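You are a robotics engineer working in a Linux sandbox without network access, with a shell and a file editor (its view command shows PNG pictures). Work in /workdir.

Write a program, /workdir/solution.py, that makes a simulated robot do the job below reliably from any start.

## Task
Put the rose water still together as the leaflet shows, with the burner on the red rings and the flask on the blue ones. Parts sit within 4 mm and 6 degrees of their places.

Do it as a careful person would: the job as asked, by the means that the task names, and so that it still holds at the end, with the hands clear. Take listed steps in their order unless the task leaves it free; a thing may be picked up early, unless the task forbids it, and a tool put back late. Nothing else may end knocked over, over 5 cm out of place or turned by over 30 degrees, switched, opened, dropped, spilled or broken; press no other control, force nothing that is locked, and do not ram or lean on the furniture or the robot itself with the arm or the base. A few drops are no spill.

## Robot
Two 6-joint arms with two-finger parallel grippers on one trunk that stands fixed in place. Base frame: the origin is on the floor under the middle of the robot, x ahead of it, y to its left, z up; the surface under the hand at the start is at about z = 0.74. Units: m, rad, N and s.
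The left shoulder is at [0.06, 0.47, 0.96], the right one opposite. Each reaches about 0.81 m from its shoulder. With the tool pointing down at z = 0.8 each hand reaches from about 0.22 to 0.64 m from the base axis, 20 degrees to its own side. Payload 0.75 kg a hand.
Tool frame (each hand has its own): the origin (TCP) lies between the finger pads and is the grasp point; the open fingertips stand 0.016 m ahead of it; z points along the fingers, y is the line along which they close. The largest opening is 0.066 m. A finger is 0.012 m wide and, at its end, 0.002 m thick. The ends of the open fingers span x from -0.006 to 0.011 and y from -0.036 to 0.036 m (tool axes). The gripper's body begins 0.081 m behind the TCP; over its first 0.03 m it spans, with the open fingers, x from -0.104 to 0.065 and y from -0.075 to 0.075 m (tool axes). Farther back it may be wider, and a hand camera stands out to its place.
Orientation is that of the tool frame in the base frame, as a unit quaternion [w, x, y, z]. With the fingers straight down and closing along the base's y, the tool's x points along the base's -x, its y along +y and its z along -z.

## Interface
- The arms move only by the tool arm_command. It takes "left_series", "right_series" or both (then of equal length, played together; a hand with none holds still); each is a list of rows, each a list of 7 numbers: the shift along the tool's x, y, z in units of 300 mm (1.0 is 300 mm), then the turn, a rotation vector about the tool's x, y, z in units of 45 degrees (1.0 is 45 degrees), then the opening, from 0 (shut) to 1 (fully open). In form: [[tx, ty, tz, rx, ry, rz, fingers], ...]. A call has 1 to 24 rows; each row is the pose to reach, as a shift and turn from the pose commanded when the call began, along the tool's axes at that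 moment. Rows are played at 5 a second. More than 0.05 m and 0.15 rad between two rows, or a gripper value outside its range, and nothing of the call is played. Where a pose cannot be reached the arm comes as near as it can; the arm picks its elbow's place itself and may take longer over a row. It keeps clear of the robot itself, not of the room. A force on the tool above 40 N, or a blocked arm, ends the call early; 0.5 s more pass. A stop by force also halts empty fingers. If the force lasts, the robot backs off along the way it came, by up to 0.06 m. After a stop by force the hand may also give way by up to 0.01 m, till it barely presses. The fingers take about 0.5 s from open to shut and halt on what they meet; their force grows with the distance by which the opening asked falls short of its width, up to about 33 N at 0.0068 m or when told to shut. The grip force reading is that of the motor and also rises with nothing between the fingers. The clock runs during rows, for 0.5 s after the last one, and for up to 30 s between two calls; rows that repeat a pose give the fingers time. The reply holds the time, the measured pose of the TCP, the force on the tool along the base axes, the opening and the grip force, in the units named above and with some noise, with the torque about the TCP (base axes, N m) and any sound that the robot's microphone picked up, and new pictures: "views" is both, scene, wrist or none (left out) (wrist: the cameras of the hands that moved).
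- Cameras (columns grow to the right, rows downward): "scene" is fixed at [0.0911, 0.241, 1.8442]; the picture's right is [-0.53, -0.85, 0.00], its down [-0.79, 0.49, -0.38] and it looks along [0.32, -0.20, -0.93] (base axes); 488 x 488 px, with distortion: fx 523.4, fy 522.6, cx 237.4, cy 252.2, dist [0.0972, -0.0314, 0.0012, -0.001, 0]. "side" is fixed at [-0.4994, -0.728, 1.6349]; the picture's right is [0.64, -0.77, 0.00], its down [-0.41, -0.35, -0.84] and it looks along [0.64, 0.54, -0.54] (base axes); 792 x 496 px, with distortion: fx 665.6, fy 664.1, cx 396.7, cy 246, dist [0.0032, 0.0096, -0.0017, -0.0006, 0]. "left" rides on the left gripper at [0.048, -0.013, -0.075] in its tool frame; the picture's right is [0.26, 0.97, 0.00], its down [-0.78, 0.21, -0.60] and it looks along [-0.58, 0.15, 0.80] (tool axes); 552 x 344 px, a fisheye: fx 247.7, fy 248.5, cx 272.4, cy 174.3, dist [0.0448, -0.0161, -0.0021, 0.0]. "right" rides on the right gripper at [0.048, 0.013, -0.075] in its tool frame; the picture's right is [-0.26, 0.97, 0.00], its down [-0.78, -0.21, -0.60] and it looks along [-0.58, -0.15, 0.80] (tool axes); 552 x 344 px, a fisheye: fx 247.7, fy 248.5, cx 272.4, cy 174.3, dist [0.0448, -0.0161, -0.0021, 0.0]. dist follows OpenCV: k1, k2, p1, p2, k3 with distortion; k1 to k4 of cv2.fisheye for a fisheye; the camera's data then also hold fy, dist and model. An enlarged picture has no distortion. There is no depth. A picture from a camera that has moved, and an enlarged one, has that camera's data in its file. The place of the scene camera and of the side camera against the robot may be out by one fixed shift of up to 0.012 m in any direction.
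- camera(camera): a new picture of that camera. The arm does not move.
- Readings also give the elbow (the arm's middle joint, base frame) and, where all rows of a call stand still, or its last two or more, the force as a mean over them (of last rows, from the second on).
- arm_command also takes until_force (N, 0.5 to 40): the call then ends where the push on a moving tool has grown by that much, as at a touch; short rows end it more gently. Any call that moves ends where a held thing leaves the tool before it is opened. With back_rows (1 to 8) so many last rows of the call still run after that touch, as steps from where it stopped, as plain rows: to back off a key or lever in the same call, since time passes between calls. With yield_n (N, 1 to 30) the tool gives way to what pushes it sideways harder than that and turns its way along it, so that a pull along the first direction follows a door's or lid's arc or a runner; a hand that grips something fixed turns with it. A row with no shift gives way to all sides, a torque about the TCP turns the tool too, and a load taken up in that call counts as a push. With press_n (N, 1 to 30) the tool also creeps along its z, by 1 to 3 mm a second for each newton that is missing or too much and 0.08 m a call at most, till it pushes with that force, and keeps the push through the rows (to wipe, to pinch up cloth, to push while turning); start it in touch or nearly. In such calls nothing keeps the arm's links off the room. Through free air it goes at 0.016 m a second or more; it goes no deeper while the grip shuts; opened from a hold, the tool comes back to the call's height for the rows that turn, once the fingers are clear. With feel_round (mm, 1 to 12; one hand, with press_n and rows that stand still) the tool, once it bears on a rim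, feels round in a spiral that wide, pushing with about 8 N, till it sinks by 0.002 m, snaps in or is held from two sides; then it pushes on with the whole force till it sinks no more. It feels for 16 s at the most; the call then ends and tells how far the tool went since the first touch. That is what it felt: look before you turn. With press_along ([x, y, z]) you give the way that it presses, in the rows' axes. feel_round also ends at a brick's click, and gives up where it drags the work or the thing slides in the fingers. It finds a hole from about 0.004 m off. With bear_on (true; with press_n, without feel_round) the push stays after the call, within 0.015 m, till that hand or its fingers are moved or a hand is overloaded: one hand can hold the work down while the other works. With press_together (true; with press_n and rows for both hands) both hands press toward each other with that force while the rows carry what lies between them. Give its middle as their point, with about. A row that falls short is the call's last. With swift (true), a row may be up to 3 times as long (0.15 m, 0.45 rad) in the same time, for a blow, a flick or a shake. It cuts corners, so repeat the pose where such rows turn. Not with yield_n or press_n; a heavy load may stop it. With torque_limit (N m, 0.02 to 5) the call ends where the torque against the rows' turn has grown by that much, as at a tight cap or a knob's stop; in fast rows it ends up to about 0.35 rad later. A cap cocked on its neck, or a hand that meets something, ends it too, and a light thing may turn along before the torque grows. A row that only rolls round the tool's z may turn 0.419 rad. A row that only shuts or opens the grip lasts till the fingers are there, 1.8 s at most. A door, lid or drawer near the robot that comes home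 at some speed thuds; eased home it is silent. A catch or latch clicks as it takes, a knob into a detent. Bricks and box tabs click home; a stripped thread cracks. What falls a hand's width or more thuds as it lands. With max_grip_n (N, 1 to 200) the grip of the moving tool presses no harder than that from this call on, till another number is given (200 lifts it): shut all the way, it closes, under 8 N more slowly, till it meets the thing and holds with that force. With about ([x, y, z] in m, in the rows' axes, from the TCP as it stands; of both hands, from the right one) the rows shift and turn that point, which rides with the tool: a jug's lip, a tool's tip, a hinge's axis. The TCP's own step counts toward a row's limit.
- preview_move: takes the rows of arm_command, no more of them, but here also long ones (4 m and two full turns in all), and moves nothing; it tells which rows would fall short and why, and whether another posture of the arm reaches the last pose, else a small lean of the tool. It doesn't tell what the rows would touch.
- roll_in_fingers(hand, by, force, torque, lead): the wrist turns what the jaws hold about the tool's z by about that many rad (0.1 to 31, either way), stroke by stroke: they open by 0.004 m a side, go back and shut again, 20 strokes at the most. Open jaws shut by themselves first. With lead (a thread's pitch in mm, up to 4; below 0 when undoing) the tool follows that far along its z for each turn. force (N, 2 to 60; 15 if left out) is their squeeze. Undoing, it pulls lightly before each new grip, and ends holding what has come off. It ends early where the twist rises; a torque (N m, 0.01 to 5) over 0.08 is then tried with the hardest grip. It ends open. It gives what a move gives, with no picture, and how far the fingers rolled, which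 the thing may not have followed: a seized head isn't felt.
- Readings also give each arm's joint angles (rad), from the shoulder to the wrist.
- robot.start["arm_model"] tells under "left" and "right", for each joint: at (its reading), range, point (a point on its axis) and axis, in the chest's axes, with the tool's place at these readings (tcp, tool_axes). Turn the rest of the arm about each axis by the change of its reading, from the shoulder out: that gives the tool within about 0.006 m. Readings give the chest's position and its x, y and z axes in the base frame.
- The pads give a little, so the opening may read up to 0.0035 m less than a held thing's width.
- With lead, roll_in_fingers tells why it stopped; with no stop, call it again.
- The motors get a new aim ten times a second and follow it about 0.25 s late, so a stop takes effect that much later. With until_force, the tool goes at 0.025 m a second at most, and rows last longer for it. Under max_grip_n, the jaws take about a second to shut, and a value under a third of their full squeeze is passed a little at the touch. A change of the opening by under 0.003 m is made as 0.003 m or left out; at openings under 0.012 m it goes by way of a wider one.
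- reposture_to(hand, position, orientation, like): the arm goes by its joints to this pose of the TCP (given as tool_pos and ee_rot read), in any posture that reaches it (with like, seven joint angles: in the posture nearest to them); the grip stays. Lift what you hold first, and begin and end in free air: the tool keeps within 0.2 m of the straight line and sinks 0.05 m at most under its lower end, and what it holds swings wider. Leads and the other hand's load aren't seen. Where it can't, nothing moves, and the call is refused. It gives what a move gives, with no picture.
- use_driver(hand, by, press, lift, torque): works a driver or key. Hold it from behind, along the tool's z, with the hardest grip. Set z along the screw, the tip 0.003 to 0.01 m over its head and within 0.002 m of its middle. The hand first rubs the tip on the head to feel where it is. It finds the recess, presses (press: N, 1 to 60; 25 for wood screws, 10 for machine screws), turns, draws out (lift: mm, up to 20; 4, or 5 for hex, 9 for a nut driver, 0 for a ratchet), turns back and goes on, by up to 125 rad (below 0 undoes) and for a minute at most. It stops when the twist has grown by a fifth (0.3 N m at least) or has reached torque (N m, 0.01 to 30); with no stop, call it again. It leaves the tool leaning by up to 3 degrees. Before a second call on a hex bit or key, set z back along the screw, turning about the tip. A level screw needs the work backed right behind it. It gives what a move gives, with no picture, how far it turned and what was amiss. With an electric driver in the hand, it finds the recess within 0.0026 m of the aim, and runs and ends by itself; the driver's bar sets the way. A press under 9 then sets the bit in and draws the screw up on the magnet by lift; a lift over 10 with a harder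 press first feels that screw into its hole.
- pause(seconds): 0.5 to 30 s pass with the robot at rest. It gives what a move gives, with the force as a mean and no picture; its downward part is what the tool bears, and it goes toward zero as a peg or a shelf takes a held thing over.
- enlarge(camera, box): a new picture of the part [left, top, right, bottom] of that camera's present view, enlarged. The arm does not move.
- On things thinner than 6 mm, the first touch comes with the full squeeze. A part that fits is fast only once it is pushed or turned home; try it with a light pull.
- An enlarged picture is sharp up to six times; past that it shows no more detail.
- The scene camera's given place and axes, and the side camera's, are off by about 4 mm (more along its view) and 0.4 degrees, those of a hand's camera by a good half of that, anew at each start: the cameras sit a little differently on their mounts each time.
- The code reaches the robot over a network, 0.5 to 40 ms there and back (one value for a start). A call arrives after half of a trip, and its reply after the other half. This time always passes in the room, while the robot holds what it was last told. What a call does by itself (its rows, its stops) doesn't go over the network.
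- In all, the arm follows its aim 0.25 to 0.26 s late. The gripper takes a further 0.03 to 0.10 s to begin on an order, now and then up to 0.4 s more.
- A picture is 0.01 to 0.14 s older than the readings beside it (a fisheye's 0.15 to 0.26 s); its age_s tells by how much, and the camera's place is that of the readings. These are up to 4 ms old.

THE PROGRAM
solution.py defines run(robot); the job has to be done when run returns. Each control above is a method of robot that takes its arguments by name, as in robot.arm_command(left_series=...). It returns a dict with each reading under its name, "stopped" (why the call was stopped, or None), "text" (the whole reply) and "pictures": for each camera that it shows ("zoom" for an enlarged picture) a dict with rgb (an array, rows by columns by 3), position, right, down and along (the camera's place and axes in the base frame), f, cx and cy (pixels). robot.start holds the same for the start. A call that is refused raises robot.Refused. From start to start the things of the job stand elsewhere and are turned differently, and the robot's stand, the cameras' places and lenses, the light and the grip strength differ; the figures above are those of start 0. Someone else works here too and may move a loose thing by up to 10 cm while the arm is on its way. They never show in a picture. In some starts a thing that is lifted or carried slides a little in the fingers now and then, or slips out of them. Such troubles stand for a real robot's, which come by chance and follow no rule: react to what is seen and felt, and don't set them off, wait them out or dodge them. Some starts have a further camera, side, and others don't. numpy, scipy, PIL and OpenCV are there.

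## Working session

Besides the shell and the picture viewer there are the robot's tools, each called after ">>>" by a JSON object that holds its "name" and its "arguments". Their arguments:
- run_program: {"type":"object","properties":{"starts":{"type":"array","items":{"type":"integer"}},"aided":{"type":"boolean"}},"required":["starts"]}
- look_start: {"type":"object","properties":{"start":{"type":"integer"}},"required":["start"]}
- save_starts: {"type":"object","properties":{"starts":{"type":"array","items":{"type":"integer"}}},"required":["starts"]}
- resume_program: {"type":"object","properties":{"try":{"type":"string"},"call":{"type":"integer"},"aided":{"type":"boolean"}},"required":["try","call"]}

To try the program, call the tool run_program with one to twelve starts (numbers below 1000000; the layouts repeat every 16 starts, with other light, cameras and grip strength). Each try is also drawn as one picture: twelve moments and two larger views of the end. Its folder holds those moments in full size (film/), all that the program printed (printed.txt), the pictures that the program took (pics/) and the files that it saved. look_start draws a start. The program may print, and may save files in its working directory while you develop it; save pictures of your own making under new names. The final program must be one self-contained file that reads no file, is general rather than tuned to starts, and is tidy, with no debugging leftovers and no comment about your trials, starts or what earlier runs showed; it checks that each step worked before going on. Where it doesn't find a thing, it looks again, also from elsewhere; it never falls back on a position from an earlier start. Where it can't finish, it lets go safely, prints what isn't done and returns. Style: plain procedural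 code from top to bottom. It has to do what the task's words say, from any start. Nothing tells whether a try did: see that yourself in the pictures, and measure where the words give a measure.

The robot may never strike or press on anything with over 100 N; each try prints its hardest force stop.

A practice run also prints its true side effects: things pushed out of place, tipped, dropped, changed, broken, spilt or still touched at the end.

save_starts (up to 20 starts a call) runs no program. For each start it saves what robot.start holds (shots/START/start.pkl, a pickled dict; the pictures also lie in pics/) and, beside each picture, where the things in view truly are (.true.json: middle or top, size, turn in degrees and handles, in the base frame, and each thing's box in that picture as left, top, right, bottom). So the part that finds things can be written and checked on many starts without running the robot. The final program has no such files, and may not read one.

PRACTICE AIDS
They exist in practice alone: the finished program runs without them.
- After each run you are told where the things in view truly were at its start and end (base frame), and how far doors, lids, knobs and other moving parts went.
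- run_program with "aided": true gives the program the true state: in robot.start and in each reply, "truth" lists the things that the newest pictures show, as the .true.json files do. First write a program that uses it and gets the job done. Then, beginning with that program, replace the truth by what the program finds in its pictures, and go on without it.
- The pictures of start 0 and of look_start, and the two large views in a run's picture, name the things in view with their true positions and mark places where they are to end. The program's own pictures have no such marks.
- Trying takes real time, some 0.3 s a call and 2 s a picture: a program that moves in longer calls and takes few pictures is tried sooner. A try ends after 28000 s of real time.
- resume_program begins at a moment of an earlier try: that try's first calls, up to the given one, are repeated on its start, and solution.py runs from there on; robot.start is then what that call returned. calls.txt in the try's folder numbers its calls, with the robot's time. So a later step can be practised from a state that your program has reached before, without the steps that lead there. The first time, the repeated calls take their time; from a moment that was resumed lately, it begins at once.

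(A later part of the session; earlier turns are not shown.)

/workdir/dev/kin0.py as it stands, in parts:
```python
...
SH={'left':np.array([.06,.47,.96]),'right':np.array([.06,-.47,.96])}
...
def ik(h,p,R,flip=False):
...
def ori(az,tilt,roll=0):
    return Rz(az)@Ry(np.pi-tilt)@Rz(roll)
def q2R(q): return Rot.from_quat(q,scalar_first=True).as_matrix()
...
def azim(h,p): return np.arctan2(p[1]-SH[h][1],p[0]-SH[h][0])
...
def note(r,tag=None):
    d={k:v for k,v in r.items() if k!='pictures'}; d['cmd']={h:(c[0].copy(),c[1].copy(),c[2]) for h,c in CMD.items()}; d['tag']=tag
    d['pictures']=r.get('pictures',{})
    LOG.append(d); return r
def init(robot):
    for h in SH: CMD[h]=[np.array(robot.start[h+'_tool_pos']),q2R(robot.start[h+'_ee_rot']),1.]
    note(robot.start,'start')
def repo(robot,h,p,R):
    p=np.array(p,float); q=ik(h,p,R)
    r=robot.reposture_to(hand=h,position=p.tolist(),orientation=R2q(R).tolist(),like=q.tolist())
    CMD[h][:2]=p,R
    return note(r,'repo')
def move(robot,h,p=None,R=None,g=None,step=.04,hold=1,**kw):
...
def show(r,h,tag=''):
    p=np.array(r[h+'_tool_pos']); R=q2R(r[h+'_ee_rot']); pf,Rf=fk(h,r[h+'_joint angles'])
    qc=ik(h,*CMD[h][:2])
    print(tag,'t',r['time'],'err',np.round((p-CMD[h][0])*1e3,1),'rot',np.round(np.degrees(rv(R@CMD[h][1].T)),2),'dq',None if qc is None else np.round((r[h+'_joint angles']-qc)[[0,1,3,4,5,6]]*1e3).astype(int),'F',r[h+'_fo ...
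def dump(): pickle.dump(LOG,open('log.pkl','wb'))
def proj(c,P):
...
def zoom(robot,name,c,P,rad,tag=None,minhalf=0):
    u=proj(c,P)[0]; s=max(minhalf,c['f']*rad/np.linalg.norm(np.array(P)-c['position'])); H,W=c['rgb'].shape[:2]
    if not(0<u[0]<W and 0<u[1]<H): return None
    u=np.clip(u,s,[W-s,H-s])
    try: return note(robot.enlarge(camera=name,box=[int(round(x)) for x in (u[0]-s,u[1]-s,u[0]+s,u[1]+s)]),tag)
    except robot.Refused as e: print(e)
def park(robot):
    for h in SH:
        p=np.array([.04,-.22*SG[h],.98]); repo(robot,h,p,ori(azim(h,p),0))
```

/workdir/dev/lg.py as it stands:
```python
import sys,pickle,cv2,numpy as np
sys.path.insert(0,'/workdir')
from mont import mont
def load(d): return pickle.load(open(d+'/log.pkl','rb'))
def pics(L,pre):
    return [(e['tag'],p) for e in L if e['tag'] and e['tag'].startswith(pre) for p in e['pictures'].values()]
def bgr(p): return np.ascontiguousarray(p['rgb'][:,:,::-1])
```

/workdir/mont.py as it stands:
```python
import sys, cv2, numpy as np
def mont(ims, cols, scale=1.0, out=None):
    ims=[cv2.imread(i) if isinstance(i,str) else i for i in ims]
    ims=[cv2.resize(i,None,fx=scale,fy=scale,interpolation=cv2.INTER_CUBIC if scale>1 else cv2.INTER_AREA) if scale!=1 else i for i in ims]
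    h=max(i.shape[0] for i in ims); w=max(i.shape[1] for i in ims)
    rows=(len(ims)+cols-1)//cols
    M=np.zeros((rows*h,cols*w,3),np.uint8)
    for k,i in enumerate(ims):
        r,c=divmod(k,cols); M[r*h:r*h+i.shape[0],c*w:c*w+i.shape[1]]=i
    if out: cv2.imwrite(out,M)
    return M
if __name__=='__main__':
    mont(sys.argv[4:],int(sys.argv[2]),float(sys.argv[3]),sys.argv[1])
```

View /workdir/v/a.png

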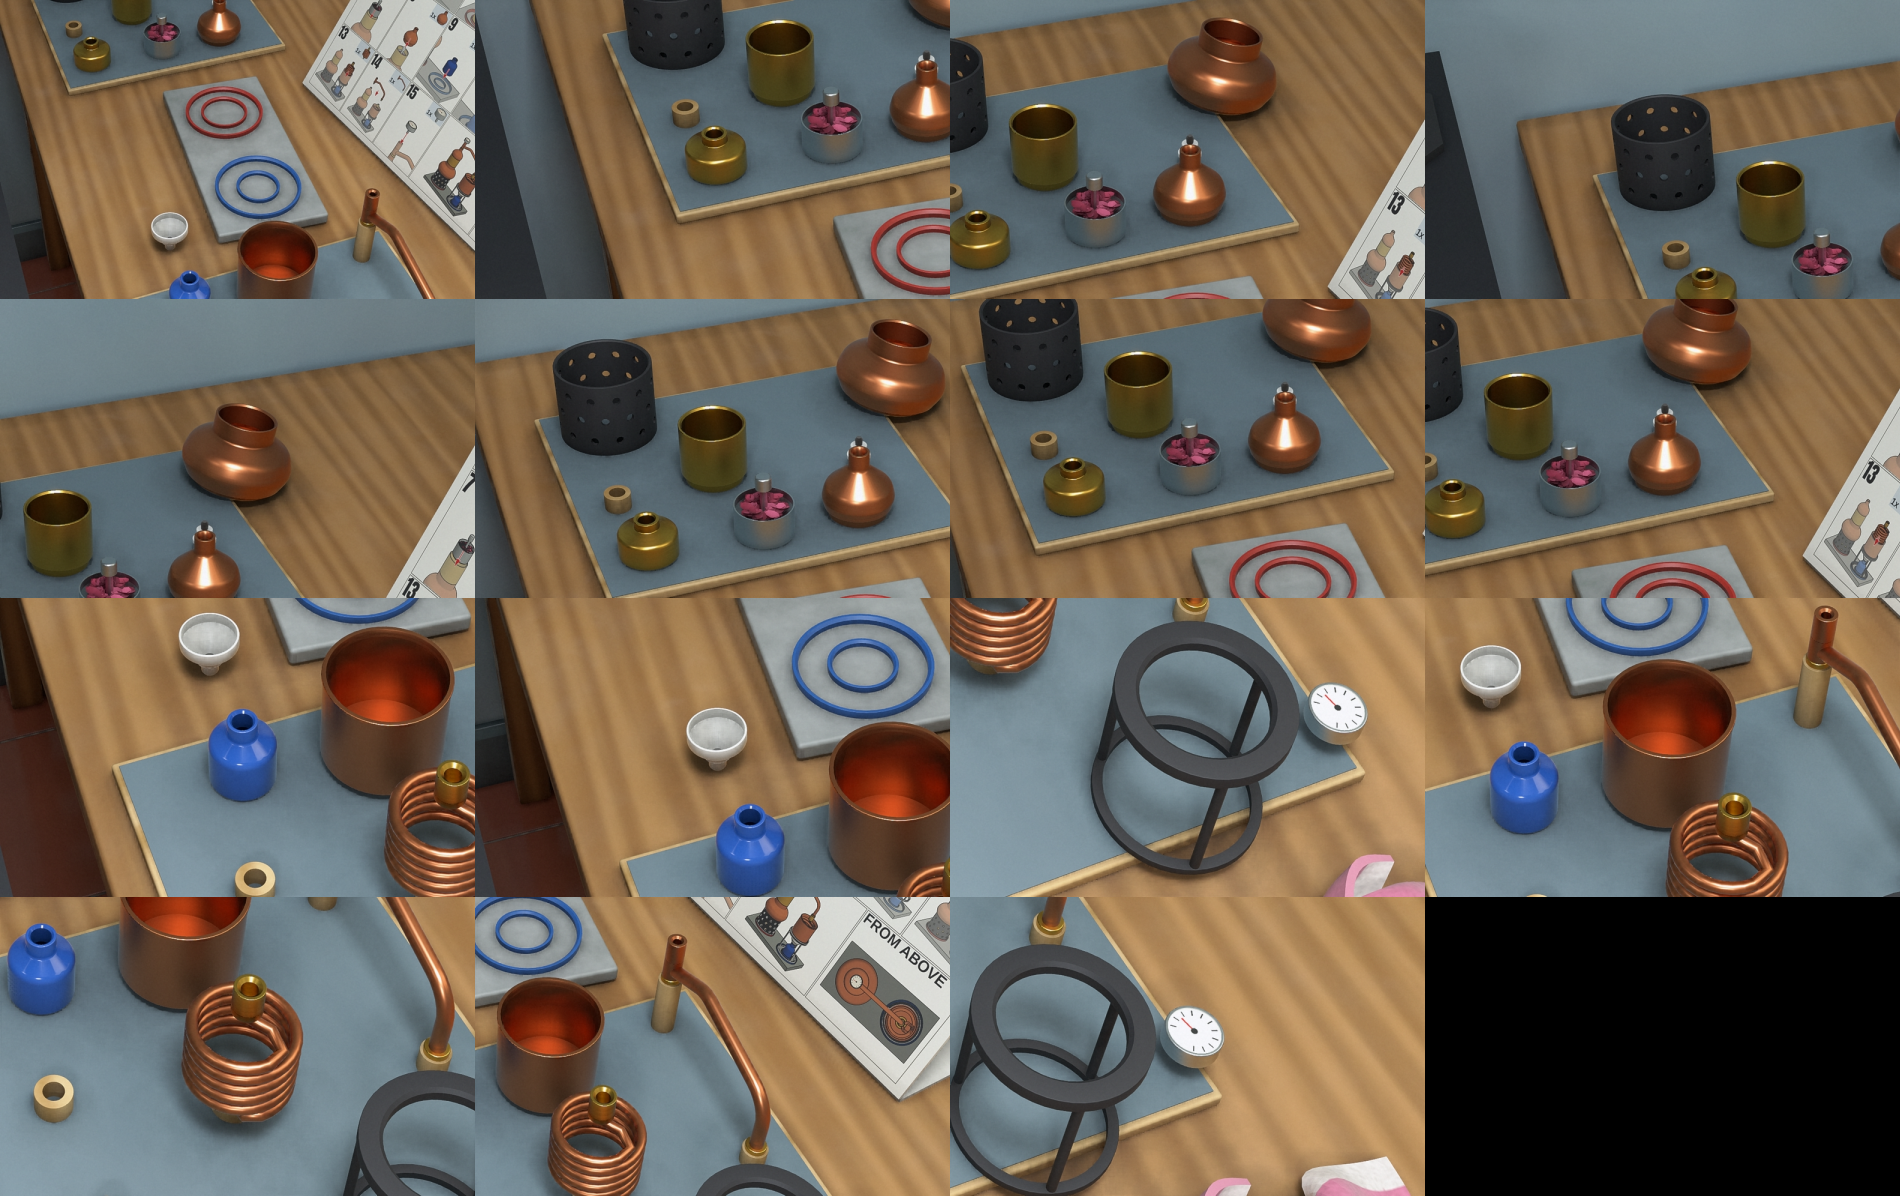

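View /workdir/v/b.png

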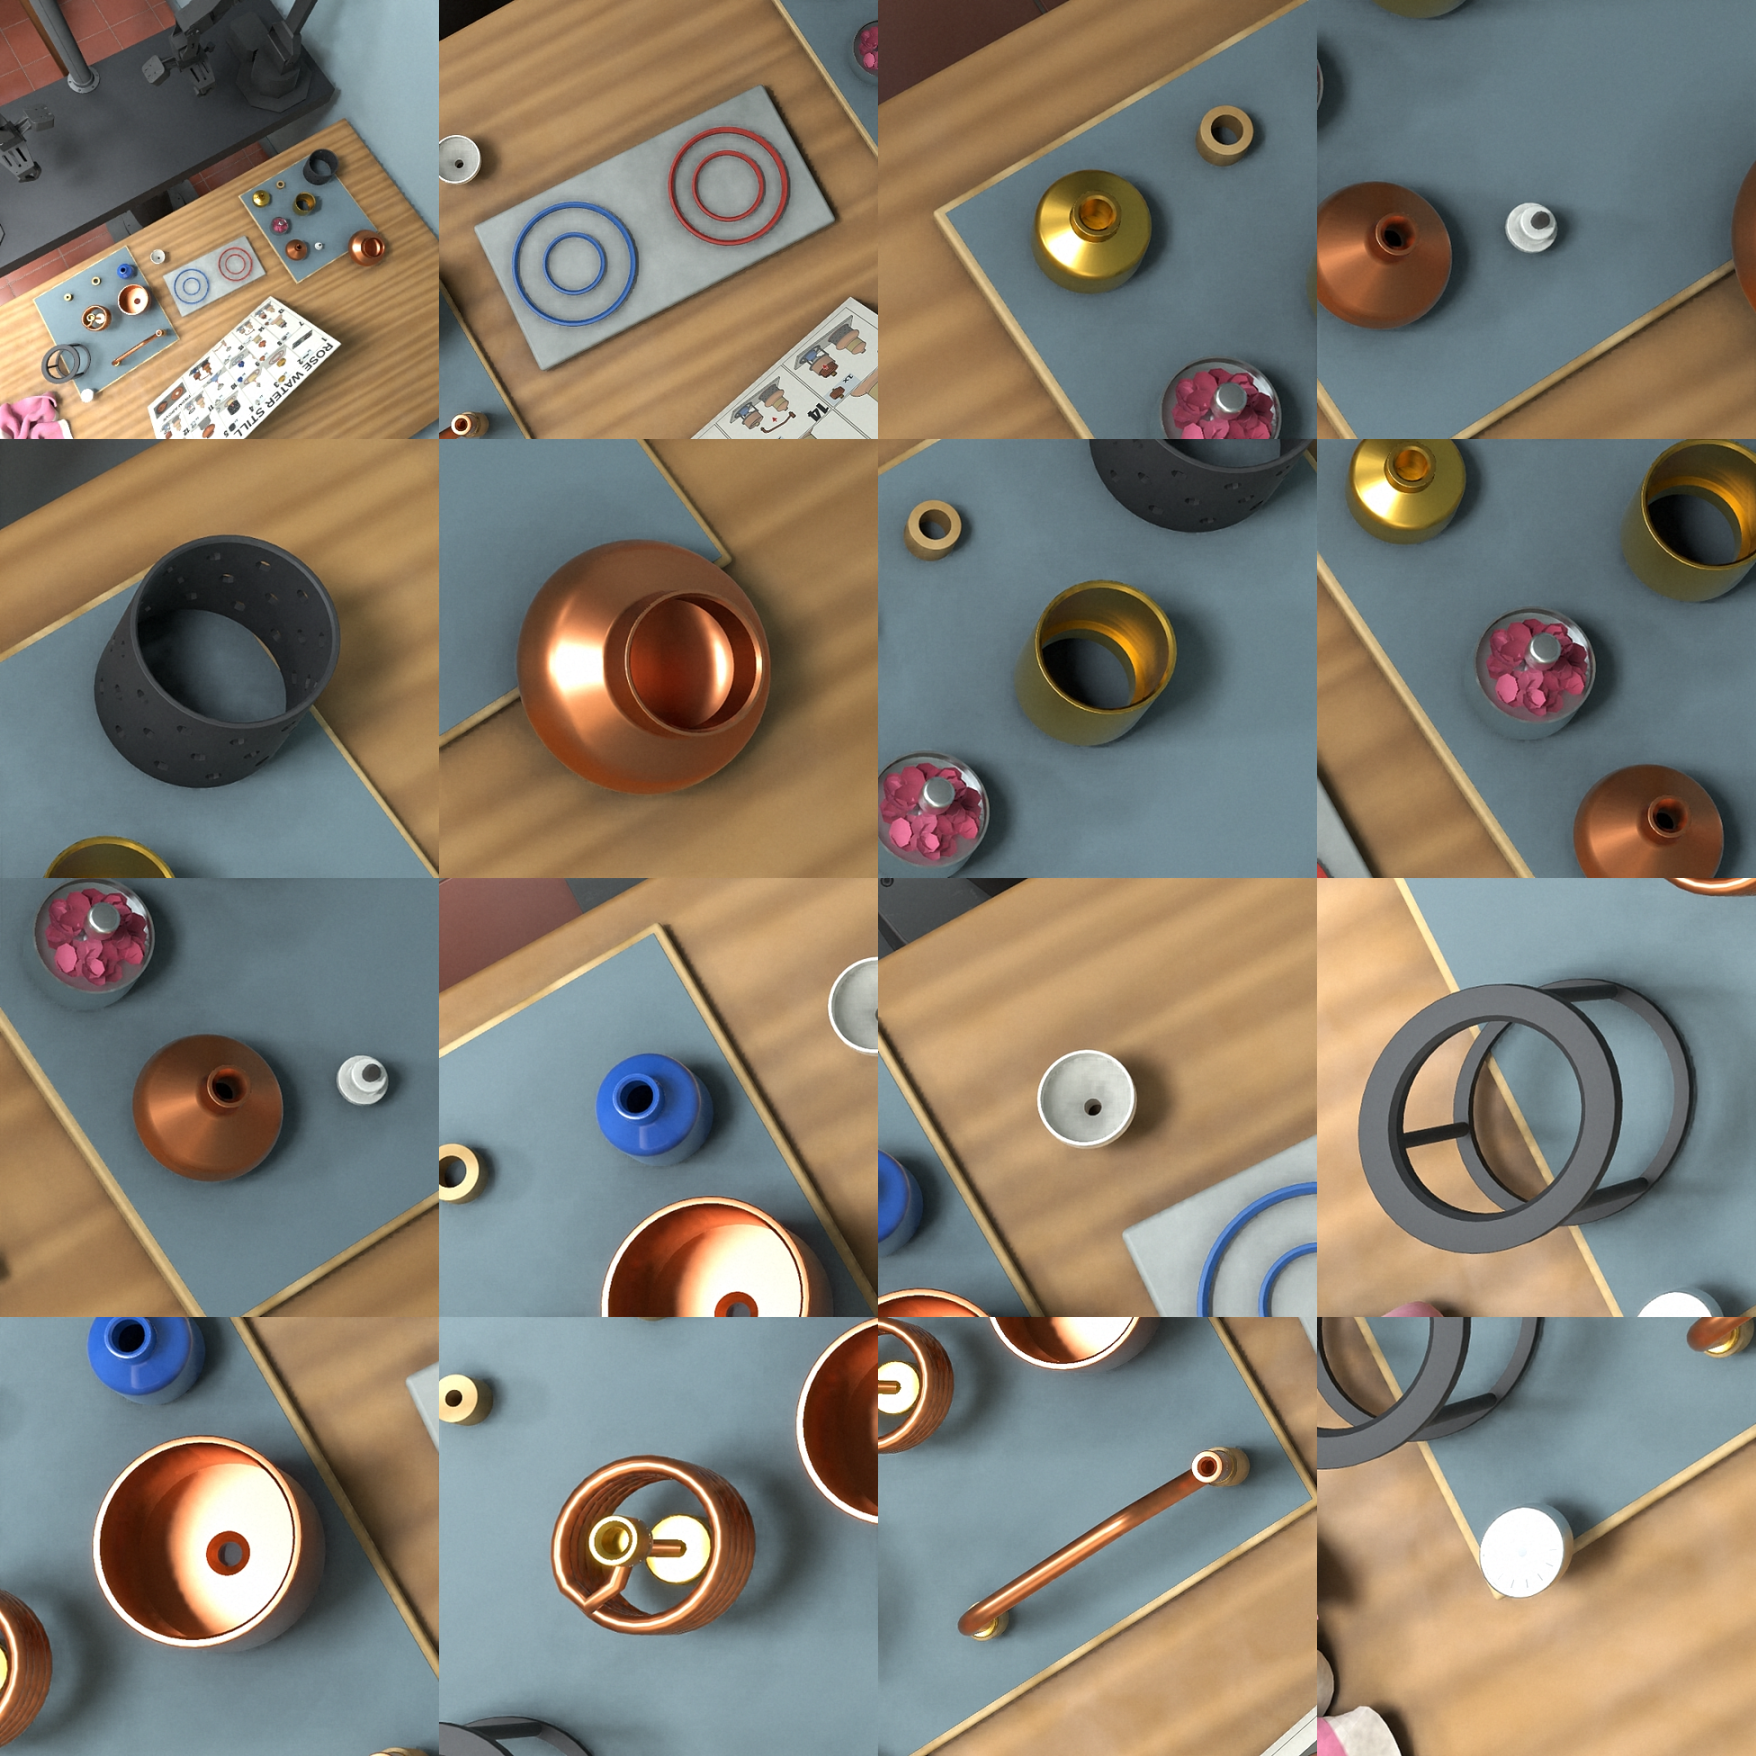

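View /workdir/v/c.png

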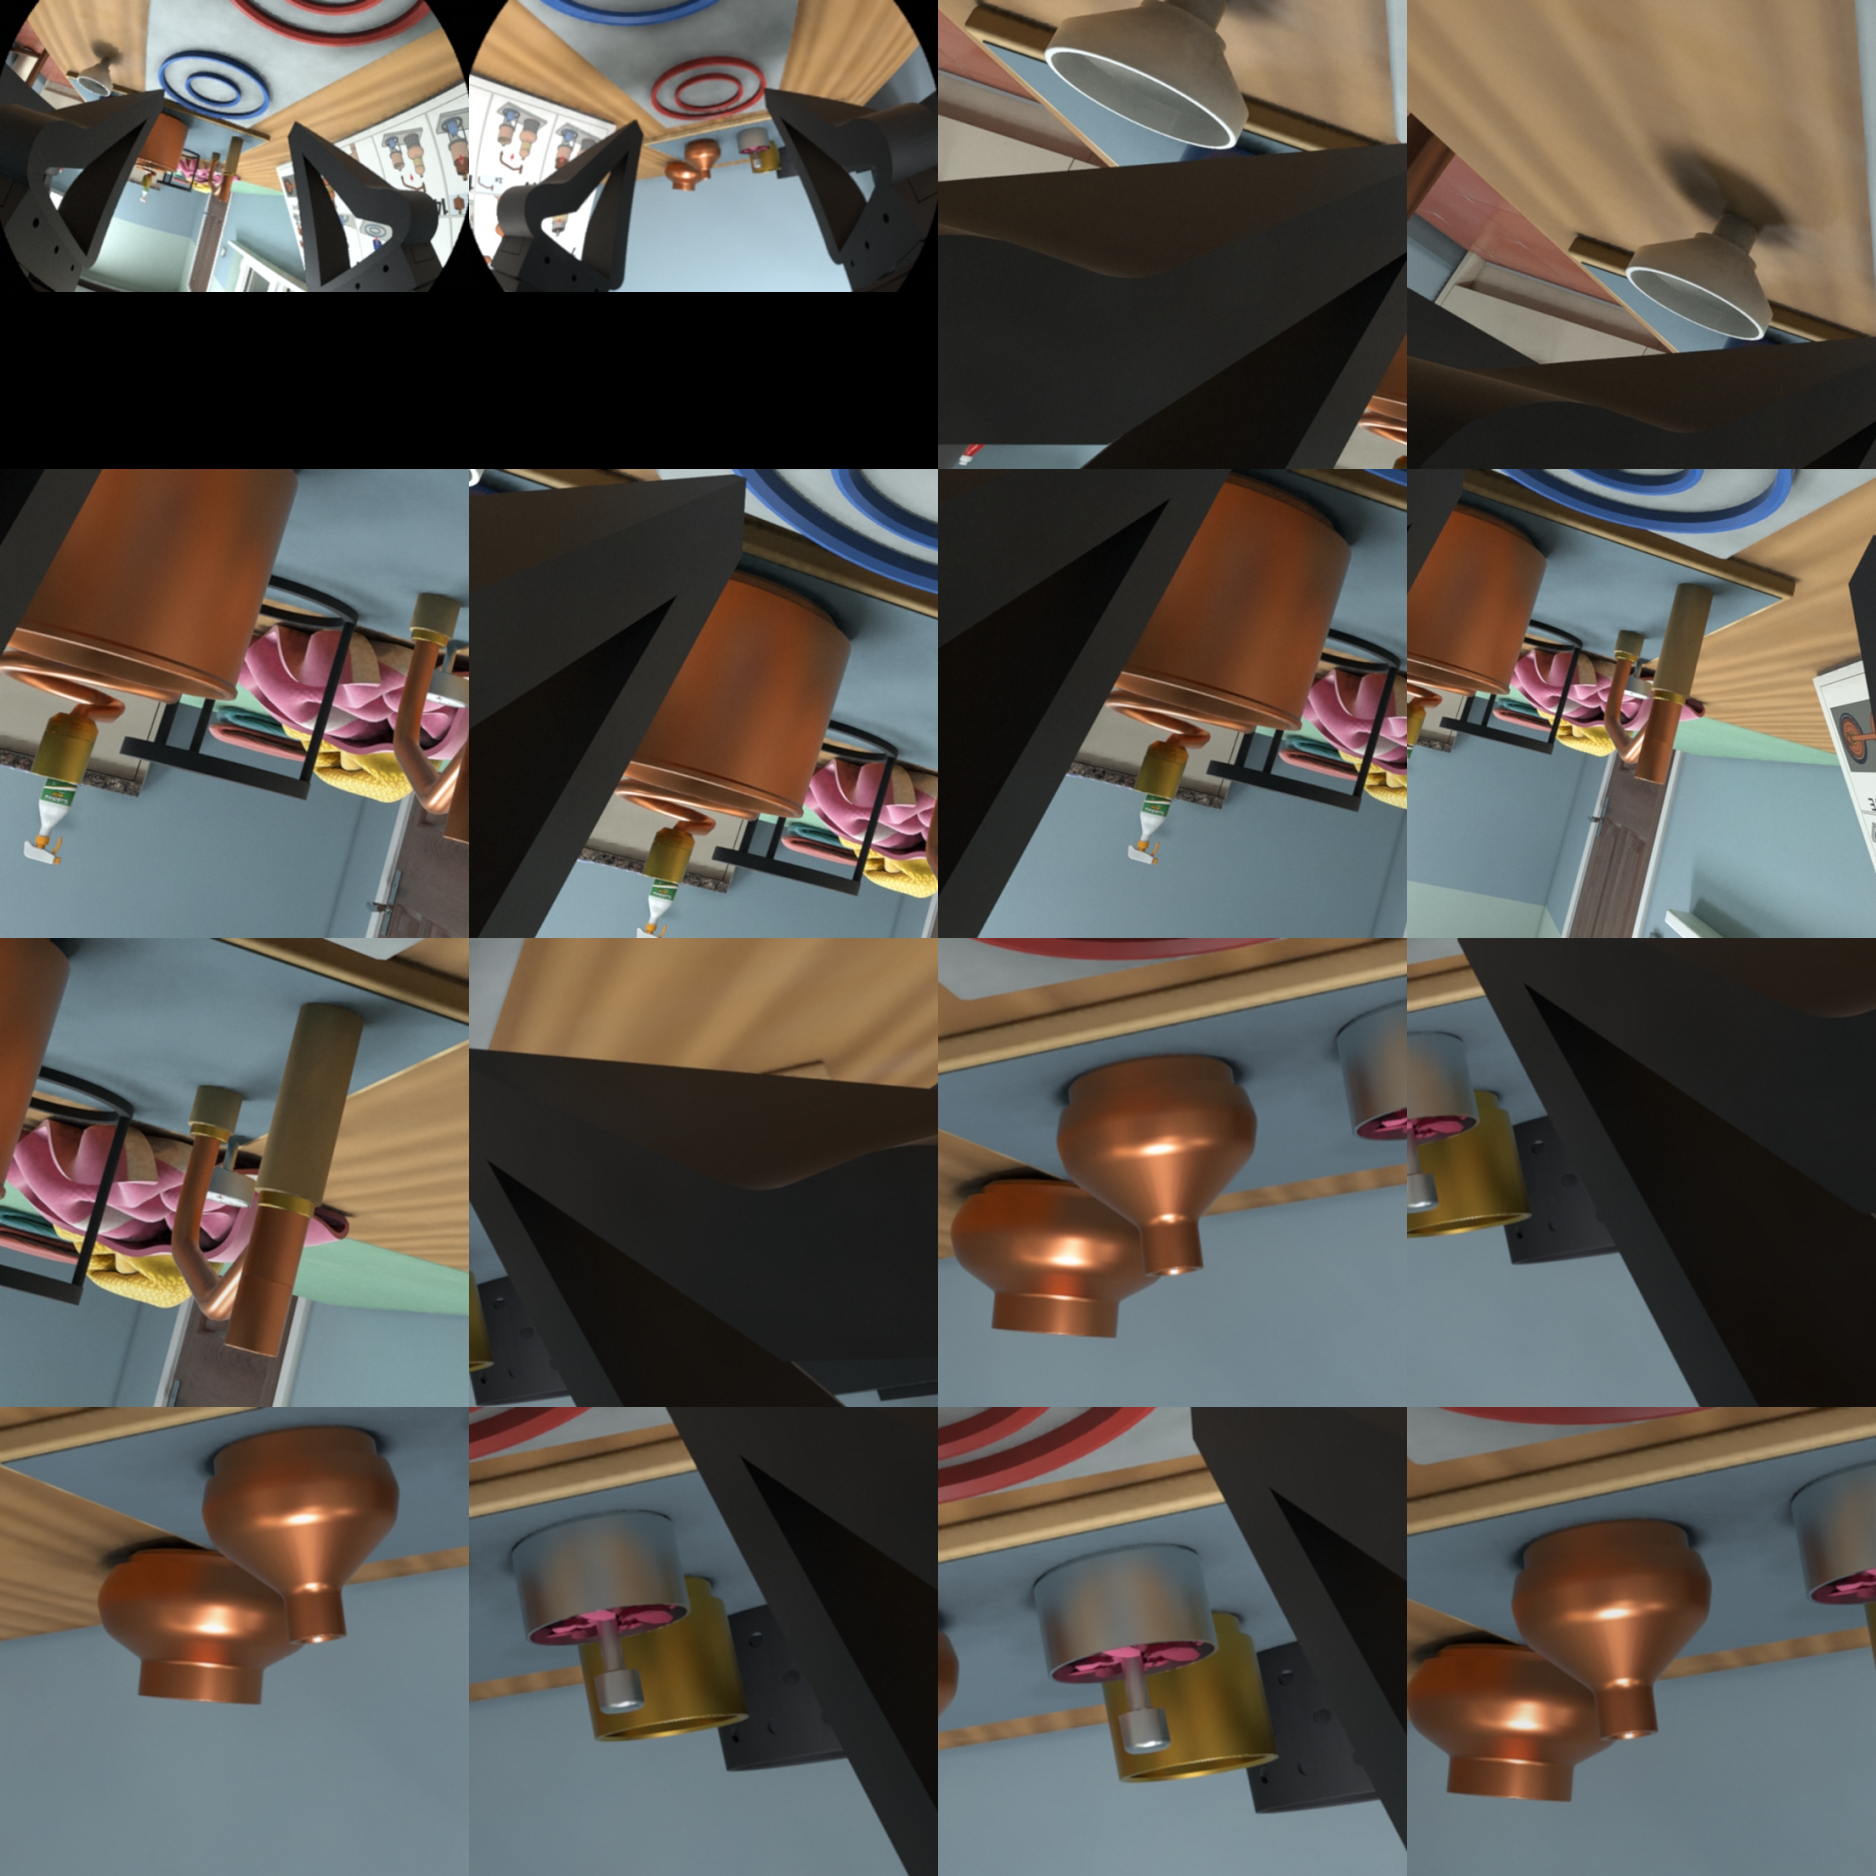

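```bash
cd /workdir
cat > dev/e3.py <<'EOF'
def run(robot):
    init(robot); park(robot)
    T={t['name']:t for t in robot.start['truth']}
    b=T['still base']; a=np.radians(b['yaw']); red=np.array(b['centre'])-.067*np.array([np.cos(a),np.sin(a),0])
    h='left'; p=np.array([red[0],red[1],.86]); R=ori(azim(h,p),0)
    repo(robot,h,p,R); r=move(robot,h,g=0,hold=4); show(r,h)
    for z in (.80,.785,.775,.765,.755):
        p[2]=z; r=move(robot,h,p,step=.01); show(r,h,'z %.3f'%r[h+'_tool_pos'][2])
    note(robot.camera(camera='left'),'l')
    for i in range(6):
        p[0]-=.025; r=move(robot,h,p,step=.005); show(r,h,'x')
    p[2]=.95; move(robot,h,p); park(robot)
    dump()
EOF
cat dev/kin0.py dev/e3.py > solution.py
```

```text
(no output)
```

>>> {"name": "run_program", "arguments": {"starts": [15], "aided": true}}

```text
start 15: the program crashed; ended at 4 s after 2 calls; force stops 0; side effects: none; picture: runs/007_start15/film.png
truly, at the start (base frame, m): still base middle [0.535, 0.032, 0.751], turned -88.0 degrees; spirit burner middle [0.515, 0.337, 0.767], turned -90.0 degrees; wick holder middle [0.564, 0.334, 0.765], turned 79.0 degrees; stove ring middle [0.341, 0.472, 0.779], turned -10.0 degrees; copper boiler middle [0.649, 0.429, 0.779], turned -163.0 degrees; brass column middle [0.458, 0.471, 0.776], turned 159.0 degrees; petal basket middle [0.367, 0.358, 0.777], turned 35.0 degrees; onion dome middle [0.516, 0.234, 0.779], turned 68.0 degrees; blue flask middle [0.36, -0.132, 0.775], turned 60.0 degrees; small funnel middle [0.339, -0.058, 0.757], turned 167.0 degrees; tripod middle [0.568, -0.373, 0.795], turned -8.0 degrees; cooling bucket middle [0.526, -0.171, 0.785], turned 170.0 degrees; cooling coil middle [0.413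, -0.309, 0.801], turned -97.0 degrees; swan neck pipe middle [0.594, -0.241, 0.797], turned -94.0 degrees; thermometer middle [0.43, -0.374, 0.764], turned 70.0 degrees; boiler board middle [0.488, 0.338, 0.752], turned -90.0 degrees
truly, at the end (base frame, m): still base middle [0.535, 0.032, 0.751], turned -88.0 degrees; spirit burner middle [0.515, 0.337, 0.767], turned -90.0 degrees; wick holder middle [0.564, 0.334, 0.765], turned 79.0 degrees; stove ring middle [0.341, 0.472, 0.779], turned -10.0 degrees; copper boiler middle [0.649, 0.429, 0.779], turned -163.0 degrees; brass column middle [0.458, 0.471, 0.776], turned 159.0 degrees; petal basket middle [0.367, 0.358, 0.777], turned 35.0 degrees; onion dome middle [0.516, 0.234, 0.779], turned 68.0 degrees; blue flask middle [0.36, -0.132, 0.775], turned 60.0 degrees; small funnel middle [0.339, -0.058, 0.757], turned 167.0 degrees; tripod middle [0.568, -0.373, 0.795], turned -8.0 degrees; cooling bucket middle [0.526, -0.171, 0.785], turned 170.0 degrees; cooling coil middle [0.413, -0.309, 0.801], turned -97.0 degrees; swan neck pipe middle [0.594, -0.241, 0.797], turned -94.0 degrees; thermometer middle [0.43, -0.374, 0.764], turned 70.0 degrees
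Traceback (most recent call last):
  File "solution.py", line 87, in run
    repo(robot,h,p,R); r=move(robot,h,g=0,hold=4); show(r,h)
    ~~~~^^^^^^^^^^^^^
  File "solution.py", line 43, in repo
    r=robot.reposture_to(hand=h,position=p.tolist(),orientation=R2q(R).tolist(),like=q.tolist())
                                                                                     ^^^^^^^^
AttributeError: 'NoneType' object has no attribute 'tolist'
```

```bash
cd /workdir; sed -i 's/R=ori(azim(h,p),0)$/R=ori(azim(h,p),.35)/' dev/e3.py; cat dev/kin0.py dev/e3.py > solution.py
```

```text
(no output)
```

>>> {"name": "run_program", "arguments": {"starts": [15], "aided": true}}

```text
start 15: the program ran to its end; ended at 30 s after 19 calls; force stops 0; side effects: none; picture: runs/008_start15/film.png
truly, at the start (base frame, m): still base middle [0.535, 0.032, 0.751], turned -88.0 degrees; spirit burner middle [0.515, 0.337, 0.767], turned -90.0 degrees; wick holder middle [0.564, 0.334, 0.765], turned 79.0 degrees; stove ring middle [0.341, 0.472, 0.779], turned -10.0 degrees; copper boiler middle [0.649, 0.429, 0.779], turned -163.0 degrees; brass column middle [0.458, 0.471, 0.776], turned 159.0 degrees; petal basket middle [0.367, 0.358, 0.777], turned 35.0 degrees; onion dome middle [0.516, 0.234, 0.779], turned 68.0 degrees; blue flask middle [0.36, -0.132, 0.775], turned 60.0 degrees; small funnel middle [0.339, -0.058, 0.757], turned 167.0 degrees; tripod middle [0.568, -0.373, 0.795], turned -8.0 degrees; cooling bucket middle [0.526, -0.171, 0.785], turned 170.0 degrees; cooling coil middle [0.413, -0.309, 0.801], turned -97.0 degrees; swan neck pipe middle [0.594, -0.241, 0.797], turned -94.0 degrees; thermometer middle [0.43, -0.374, 0.764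], turned 70.0 degrees; boiler board middle [0.488, 0.338, 0.752], turned -90.0 degrees
truly, at the end (base frame, m): still base middle [0.442, 0.05, 0.751], turned -61.0 degrees; spirit burner middle [0.515, 0.337, 0.767], turned -90.0 degrees; wick holder middle [0.564, 0.334, 0.765], turned 79.0 degrees; stove ring middle [0.341, 0.472, 0.779], turned -10.0 degrees; copper boiler middle [0.649, 0.429, 0.779], turned -163.0 degrees; brass column middle [0.458, 0.471, 0.776], turned 159.0 degrees; petal basket middle [0.367, 0.358, 0.777], turned 35.0 degrees; onion dome middle [0.516, 0.234, 0.779], turned 68.0 degrees; blue flask middle [0.36, -0.132, 0.775], turned 60.0 degrees; small funnel middle [0.339, -0.058, 0.757], turned 167.0 degrees; tripod middle [0.568, -0.373, 0.795], turned -8.0 degrees; cooling bucket middle [0.526, -0.171, 0.785], turned 170.0 degrees; cooling coil middle [0.413, -0.309, 0.801], turned -97.0 degrees; swan neck pipe middle [0.594, -0.241, 0.797], turned -94.0 degrees; thermometer middle [0.43, -0.374, 0.764], turned 70.0 degrees
 t 8.0 err [-3.9  1.8 -8. ] rot [ 0.6   0.96 -0.23] dq [ 1  7 10  2  2 -3] F [-5.2, 4.3, 2.7] w 0.0 
z 0.796 t 9.9 err [-2.   0.4 -4.1] rot [ 0.29  0.45 -0.14] dq [ 1  7  1  2  5 -3] F [2.9, -2.2, 3.8] w 0.0 
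z 0.781 t 11.0 err [-1.8  0.4 -3.7] rot [ 0.29  0.45 -0.14] dq [ 1  7 -1  2  7 -3] F [1.7, -2.6, 3.4] w 0.0 
z 0.773 t 12.2 err [-1.7  0.1 -2.1] rot [ 0.14  0.38 -0.16] dq [ 1  3 -2  3  8 -5] F [-4.8, 3.9, 7.7] w 0.0 
z 0.773 t 13.3 err [ 0.1 -1.4  7.8] rot [-0.15 -0.13 -0.18] dq [  1 -14  -2   3  12  -5] F [-7.4, 4.5, 14.5] w 0.0 
z 0.773 t 14.4 err [ 2.5 -3.2 17.7] rot [-0.78 -0.91 -0.26] dq [  1 -31   0   5  10  -5] F [-12.3, 8.5, 20.9] w 0.0 
x t 16.4 err [17.5 -0.3 18. ] rot [-1.85 -2.6   0.4 ] dq [-19 -17 -23   2 -15 -17] F [17.1, -8.1, 13.4] w 0.0 
x t 18.3 err [23.6  2.5 18.4] rot [-1.91 -2.94  0.76] dq [-30 -14 -28  -2 -18 -18] F [22.3, -8.1, 11.5] w 0.0 
x t 20.2 err [26.3  4.6 18.1] rot [-1.9  -3.01  1.28] dq [-37 -17 -26 -14 -20  -6] F [23.2, -6.0, 10.8] w 0.0 
x t 22.2 err [20.6 -0.5 18.4] rot [-2.08 -2.62  0.96] dq [-26 -20 -22 -12 -15  -1] F [17.7, -5.9, 15.2] w 0.0 
x t 24.1 err [21.9 -4.3 18.6] rot [-2.52 -2.85  0.88] dq [-24 -17 -29 -11 -19   0] F [23.1, -13.5, 12.1] w 0.0 
x t 26.0 err [20.5 -6.4 18.9] rot [-2.68 -2.64  0.88] dq [-23 -19 -27 -12 -19   3] F [18.8, -11.9, 14.1] w 0.0
```

```bash
cd /workdir
cat > dev/e4.py <<'EOF'
def run(robot):
    init(robot); park(robot)
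    sc=robot.start['pictures']['scene']
    for h in SH:
        p=np.array([.42,0,.95]); R=ori(azim(h,p),-.0)
        repo(robot,h,p,R)
        for g in (1,.6,.3,0):
            r=move(robot,h,g=g,hold=4); r=note(robot.camera(camera=h),h+':raw%g'%g); 
            note(robot.enlarge(camera=h,box=[130,60,420,340]),h+':zoom%g'%g)
        r=move(robot,h,g=1,hold=4)
        p=np.array([.50,0.0,1.15])
        for roll in (0,np.pi/2,-np.pi/2):
            R=ori(azim(h,p),np.pi/2,roll)
            r=repo(robot,h,p,R); r=move(robot,h,hold=2)
            zoom(robot,'scene',sc,p-R[:,2]*.11,.16,h+':body')
            zoom(robot,'scene',sc,p-R[:,2]*.04,.085,h+':fing')
        park(robot)
    dump()
EOF
cat dev/kin0.py dev/e4.py > solution.py
```

```text
(no output)
```

>>> {"name": "run_program", "arguments": {"starts": [13]}}

```text
start 13: the program crashed; ended at 3 s after 2 calls; force stops 0; side effects: none; picture: runs/009_start13/film.png
truly, at the start (base frame, m): still base middle [0.522, 0.039, 0.751], turned 74.0 degrees; spirit burner middle [0.382, 0.25, 0.765], turned -117.0 degrees; wick holder middle [0.66, 0.3, 0.765], turned 1.0 degrees; stove ring middle [0.38, 0.376, 0.781], turned -78.0 degrees; copper boiler middle [0.577, 0.439, 0.782], turned 78.0 degrees; brass column middle [0.513, 0.333, 0.776], turned -90.0 degrees; petal basket middle [0.472, 0.255, 0.777], turned 139.0 degrees; onion dome middle [0.6, 0.263, 0.779], turned 96.0 degrees; blue flask middle [0.39, -0.159, 0.775], turned -124.0 degrees; small funnel middle [0.4, -0.225, 0.767], turned -70.0 degrees; tripod middle [0.449, -0.4, 0.795], turned 123.0 degrees; cooling bucket middle [0.56, -0.189, 0.785], turned -25.0 degrees; cooling coil middle [0.572, -0.311, 0.801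], turned -41.0 degrees; swan neck pipe middle [0.643, -0.238, 0.797], turned -92.0 degrees; thermometer middle [0.407, -0.301, 0.764], turned -109.0 degrees; boiler board middle [0.538, 0.338, 0.752], turned -90.0 degrees
truly, at the end (base frame, m): still base middle [0.522, 0.039, 0.751], turned 74.0 degrees; spirit burner middle [0.382, 0.25, 0.765], turned -117.0 degrees; wick holder middle [0.66, 0.3, 0.765], turned 1.0 degrees; stove ring middle [0.38, 0.376, 0.781], turned -78.0 degrees; copper boiler middle [0.577, 0.439, 0.782], turned 78.0 degrees; brass column middle [0.513, 0.333, 0.776], turned -90.0 degrees; petal basket middle [0.472, 0.255, 0.777], turned 139.0 degrees; onion dome middle [0.6, 0.263, 0.779], turned 96.0 degrees; blue flask middle [0.39, -0.159, 0.775], turned -124.0 degrees; small funnel middle [0.4, -0.225, 0.767], turned -70.0 degrees; tripod middle [0.449, -0.4, 0.795], turned 123.0 degrees; cooling bucket middle [0.56, -0.189, 0.785], turned -25.0 degrees; cooling coil middle [0.572, -0.311, 0.801], turned -41.0 degrees; swan neck pipe middle [0.643, -0.238, 0.797], turned -92.0 degrees; thermometer middle [0.407, -0.301, 0.764], turned -109.0 degrees
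Traceback (most recent call last):
  File "solution.py", line 87, in run
    repo(robot,h,p,R)
    ~~~~^^^^^^^^^^^^^
  File "solution.py", line 43, in repo
    r=robot.reposture_to(hand=h,position=p.tolist(),orientation=R2q(R).tolist(),like=q.tolist())
                                                                                     ^^^^^^^^
AttributeError: 'NoneType' object has no attribute 'tolist'
```

```bash
cd /workdir; cat > dev/t1.py <<'EOF'
import sys; sys.path.insert(0,'dev')
from lg import *
from kin0 import *
def rect(c,O,U,V,ur,vr,s,grid=10):
    us=np.arange(ur[0],ur[1],1/s); vs=np.arange(vr[1],vr[0],-1/s)
    uu,vv=np.meshgrid(us,vs)
    P=O+uu.reshape(-1,1)*1e-3*U+vv.reshape(-1,1)*1e-3*V
    m=(proj(c,P)-.5).astype(np.float32).reshape(*uu.shape,2)
    im=cv2.remap(bgr(c),m[...,0],m[...,1],cv2.INTER_CUBIC)
    im=(255*(im/255.)**.6).astype(np.uint8); ov=im.copy()
    for u in range(-300,300,grid):
        x=int((u-ur[0])*s); cv2.line(ov,(x,0),(x,9999),(0,255,255),1)
    for v in range(-300,300,grid):
        y=int((vr[1]-v)*s); cv2.line(ov,(0,y),(9999,y),(0,255,255),1)
    im=cv2.addWeighted(im,.75,ov,.25,0)
    for u in range(-300,300,grid*2):
        cv2.putText(im,str(u),(int((u-ur[0])*s)-8,10),0,.35,(0,0,255)); cv2.putText(im,str(u),(0,int((vr[1]-u)*s)+3),0,.35,(0,0,255))
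    return im
if __name__=='__main__':
    L=load('runs/009_start13'); out=[]
    for e in L:
        if 'left_tool_pos' in e: last=e
        if e['tag']=='right:body':
            p=np.array(last['right_tool_pos']); R=q2R(last['right_ee_rot']); c=e['pictures']['zoom']
            k=1 if abs(R[2,0])>.7 else 0
            out.append(rect(c,p,R[:,2],R[:,k],(-250,40),(-125,105),2.4))
    mont(out[:2],2,1,'v/a.png')
EOF
python3 dev/t1.py
```

```text
Traceback (most recent call last):
  File "/workdir/dev/t1.py", line 20, in <module>
    L=load('runs/009_start13'); out=[]
  File "/workdir/dev/lg.py", line 4, in load
    def load(d): return pickle.load(open(d+'/log.pkl','rb'))
                                    ~~~~^^^^^^^^^^^^^^^^^^^
FileNotFoundError: [Errno 2] No such file or directory: 'runs/009_start13/log.pkl'
```

View /workdir/v/a.png

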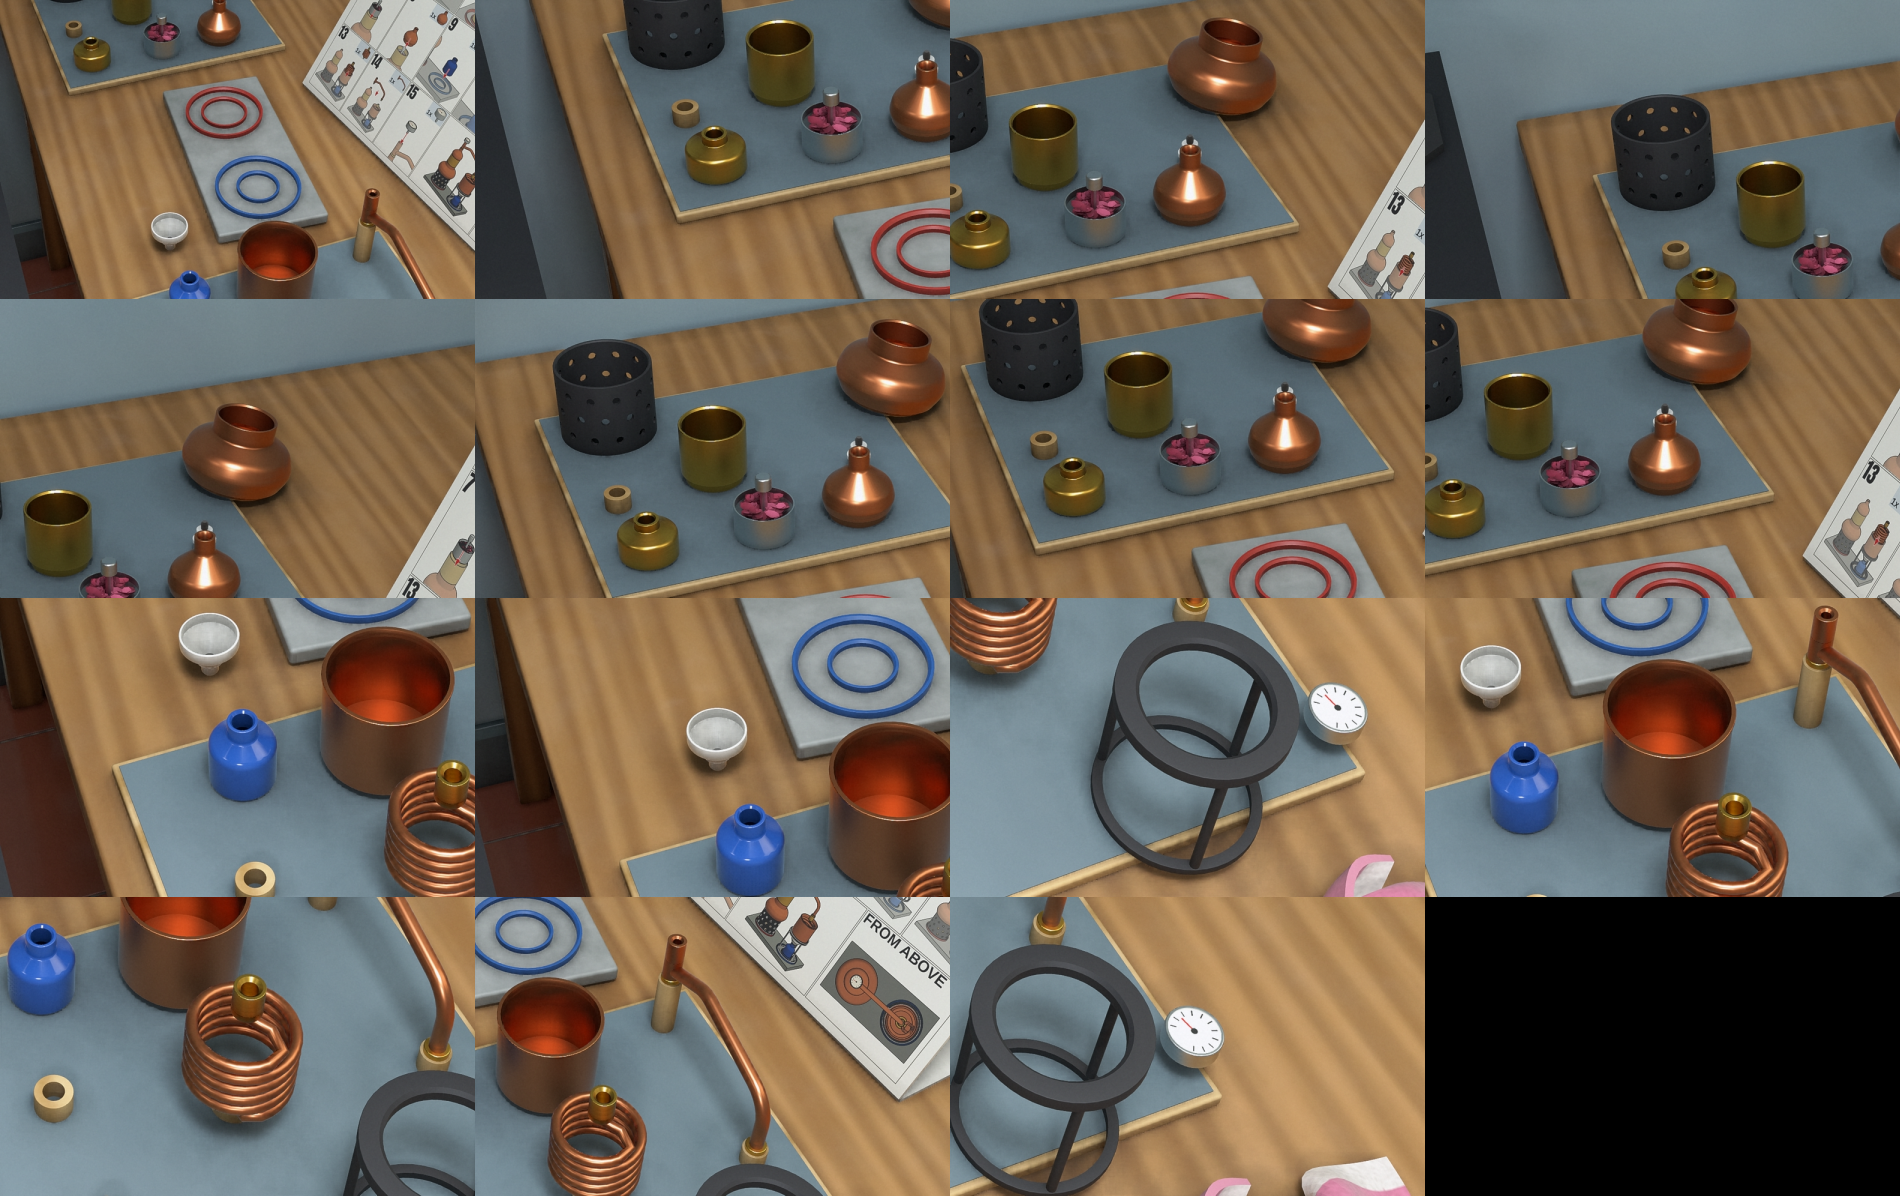

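```bash
cd /workdir; rm v/*.png; sed -i 's/p=np.array(\[.42,0,.95\]); R=ori(azim(h,p),-.0)/p=np.array([.40,0,.92]); R=ori(azim(h,p),.1)/' dev/e4.py; cat dev/kin0.py dev/e4.py > solution.py; python3 -c "
from solution import *
for h in SH:
    p=np.array([.40,0,.92]); print(ik(h,p,ori(azim(h,p),.1)))
    p=np.array([.50,0.0,1.15]); print(ik(h,p,ori(azim(h,p),np.pi/2,1.57)))
"
```

```text
[0.9445 0.8212 0.     0.7567 0.     1.4637 0.    ]
[0.8184 0.3299 0.     1.492  3.1416 0.2511 1.5716]
[0.9445 0.8212 0.     0.7567 0.     1.4637 0.    ]
[ 0.8184  0.3299  0.      1.492   3.1416  0.2511 -1.5716]
```

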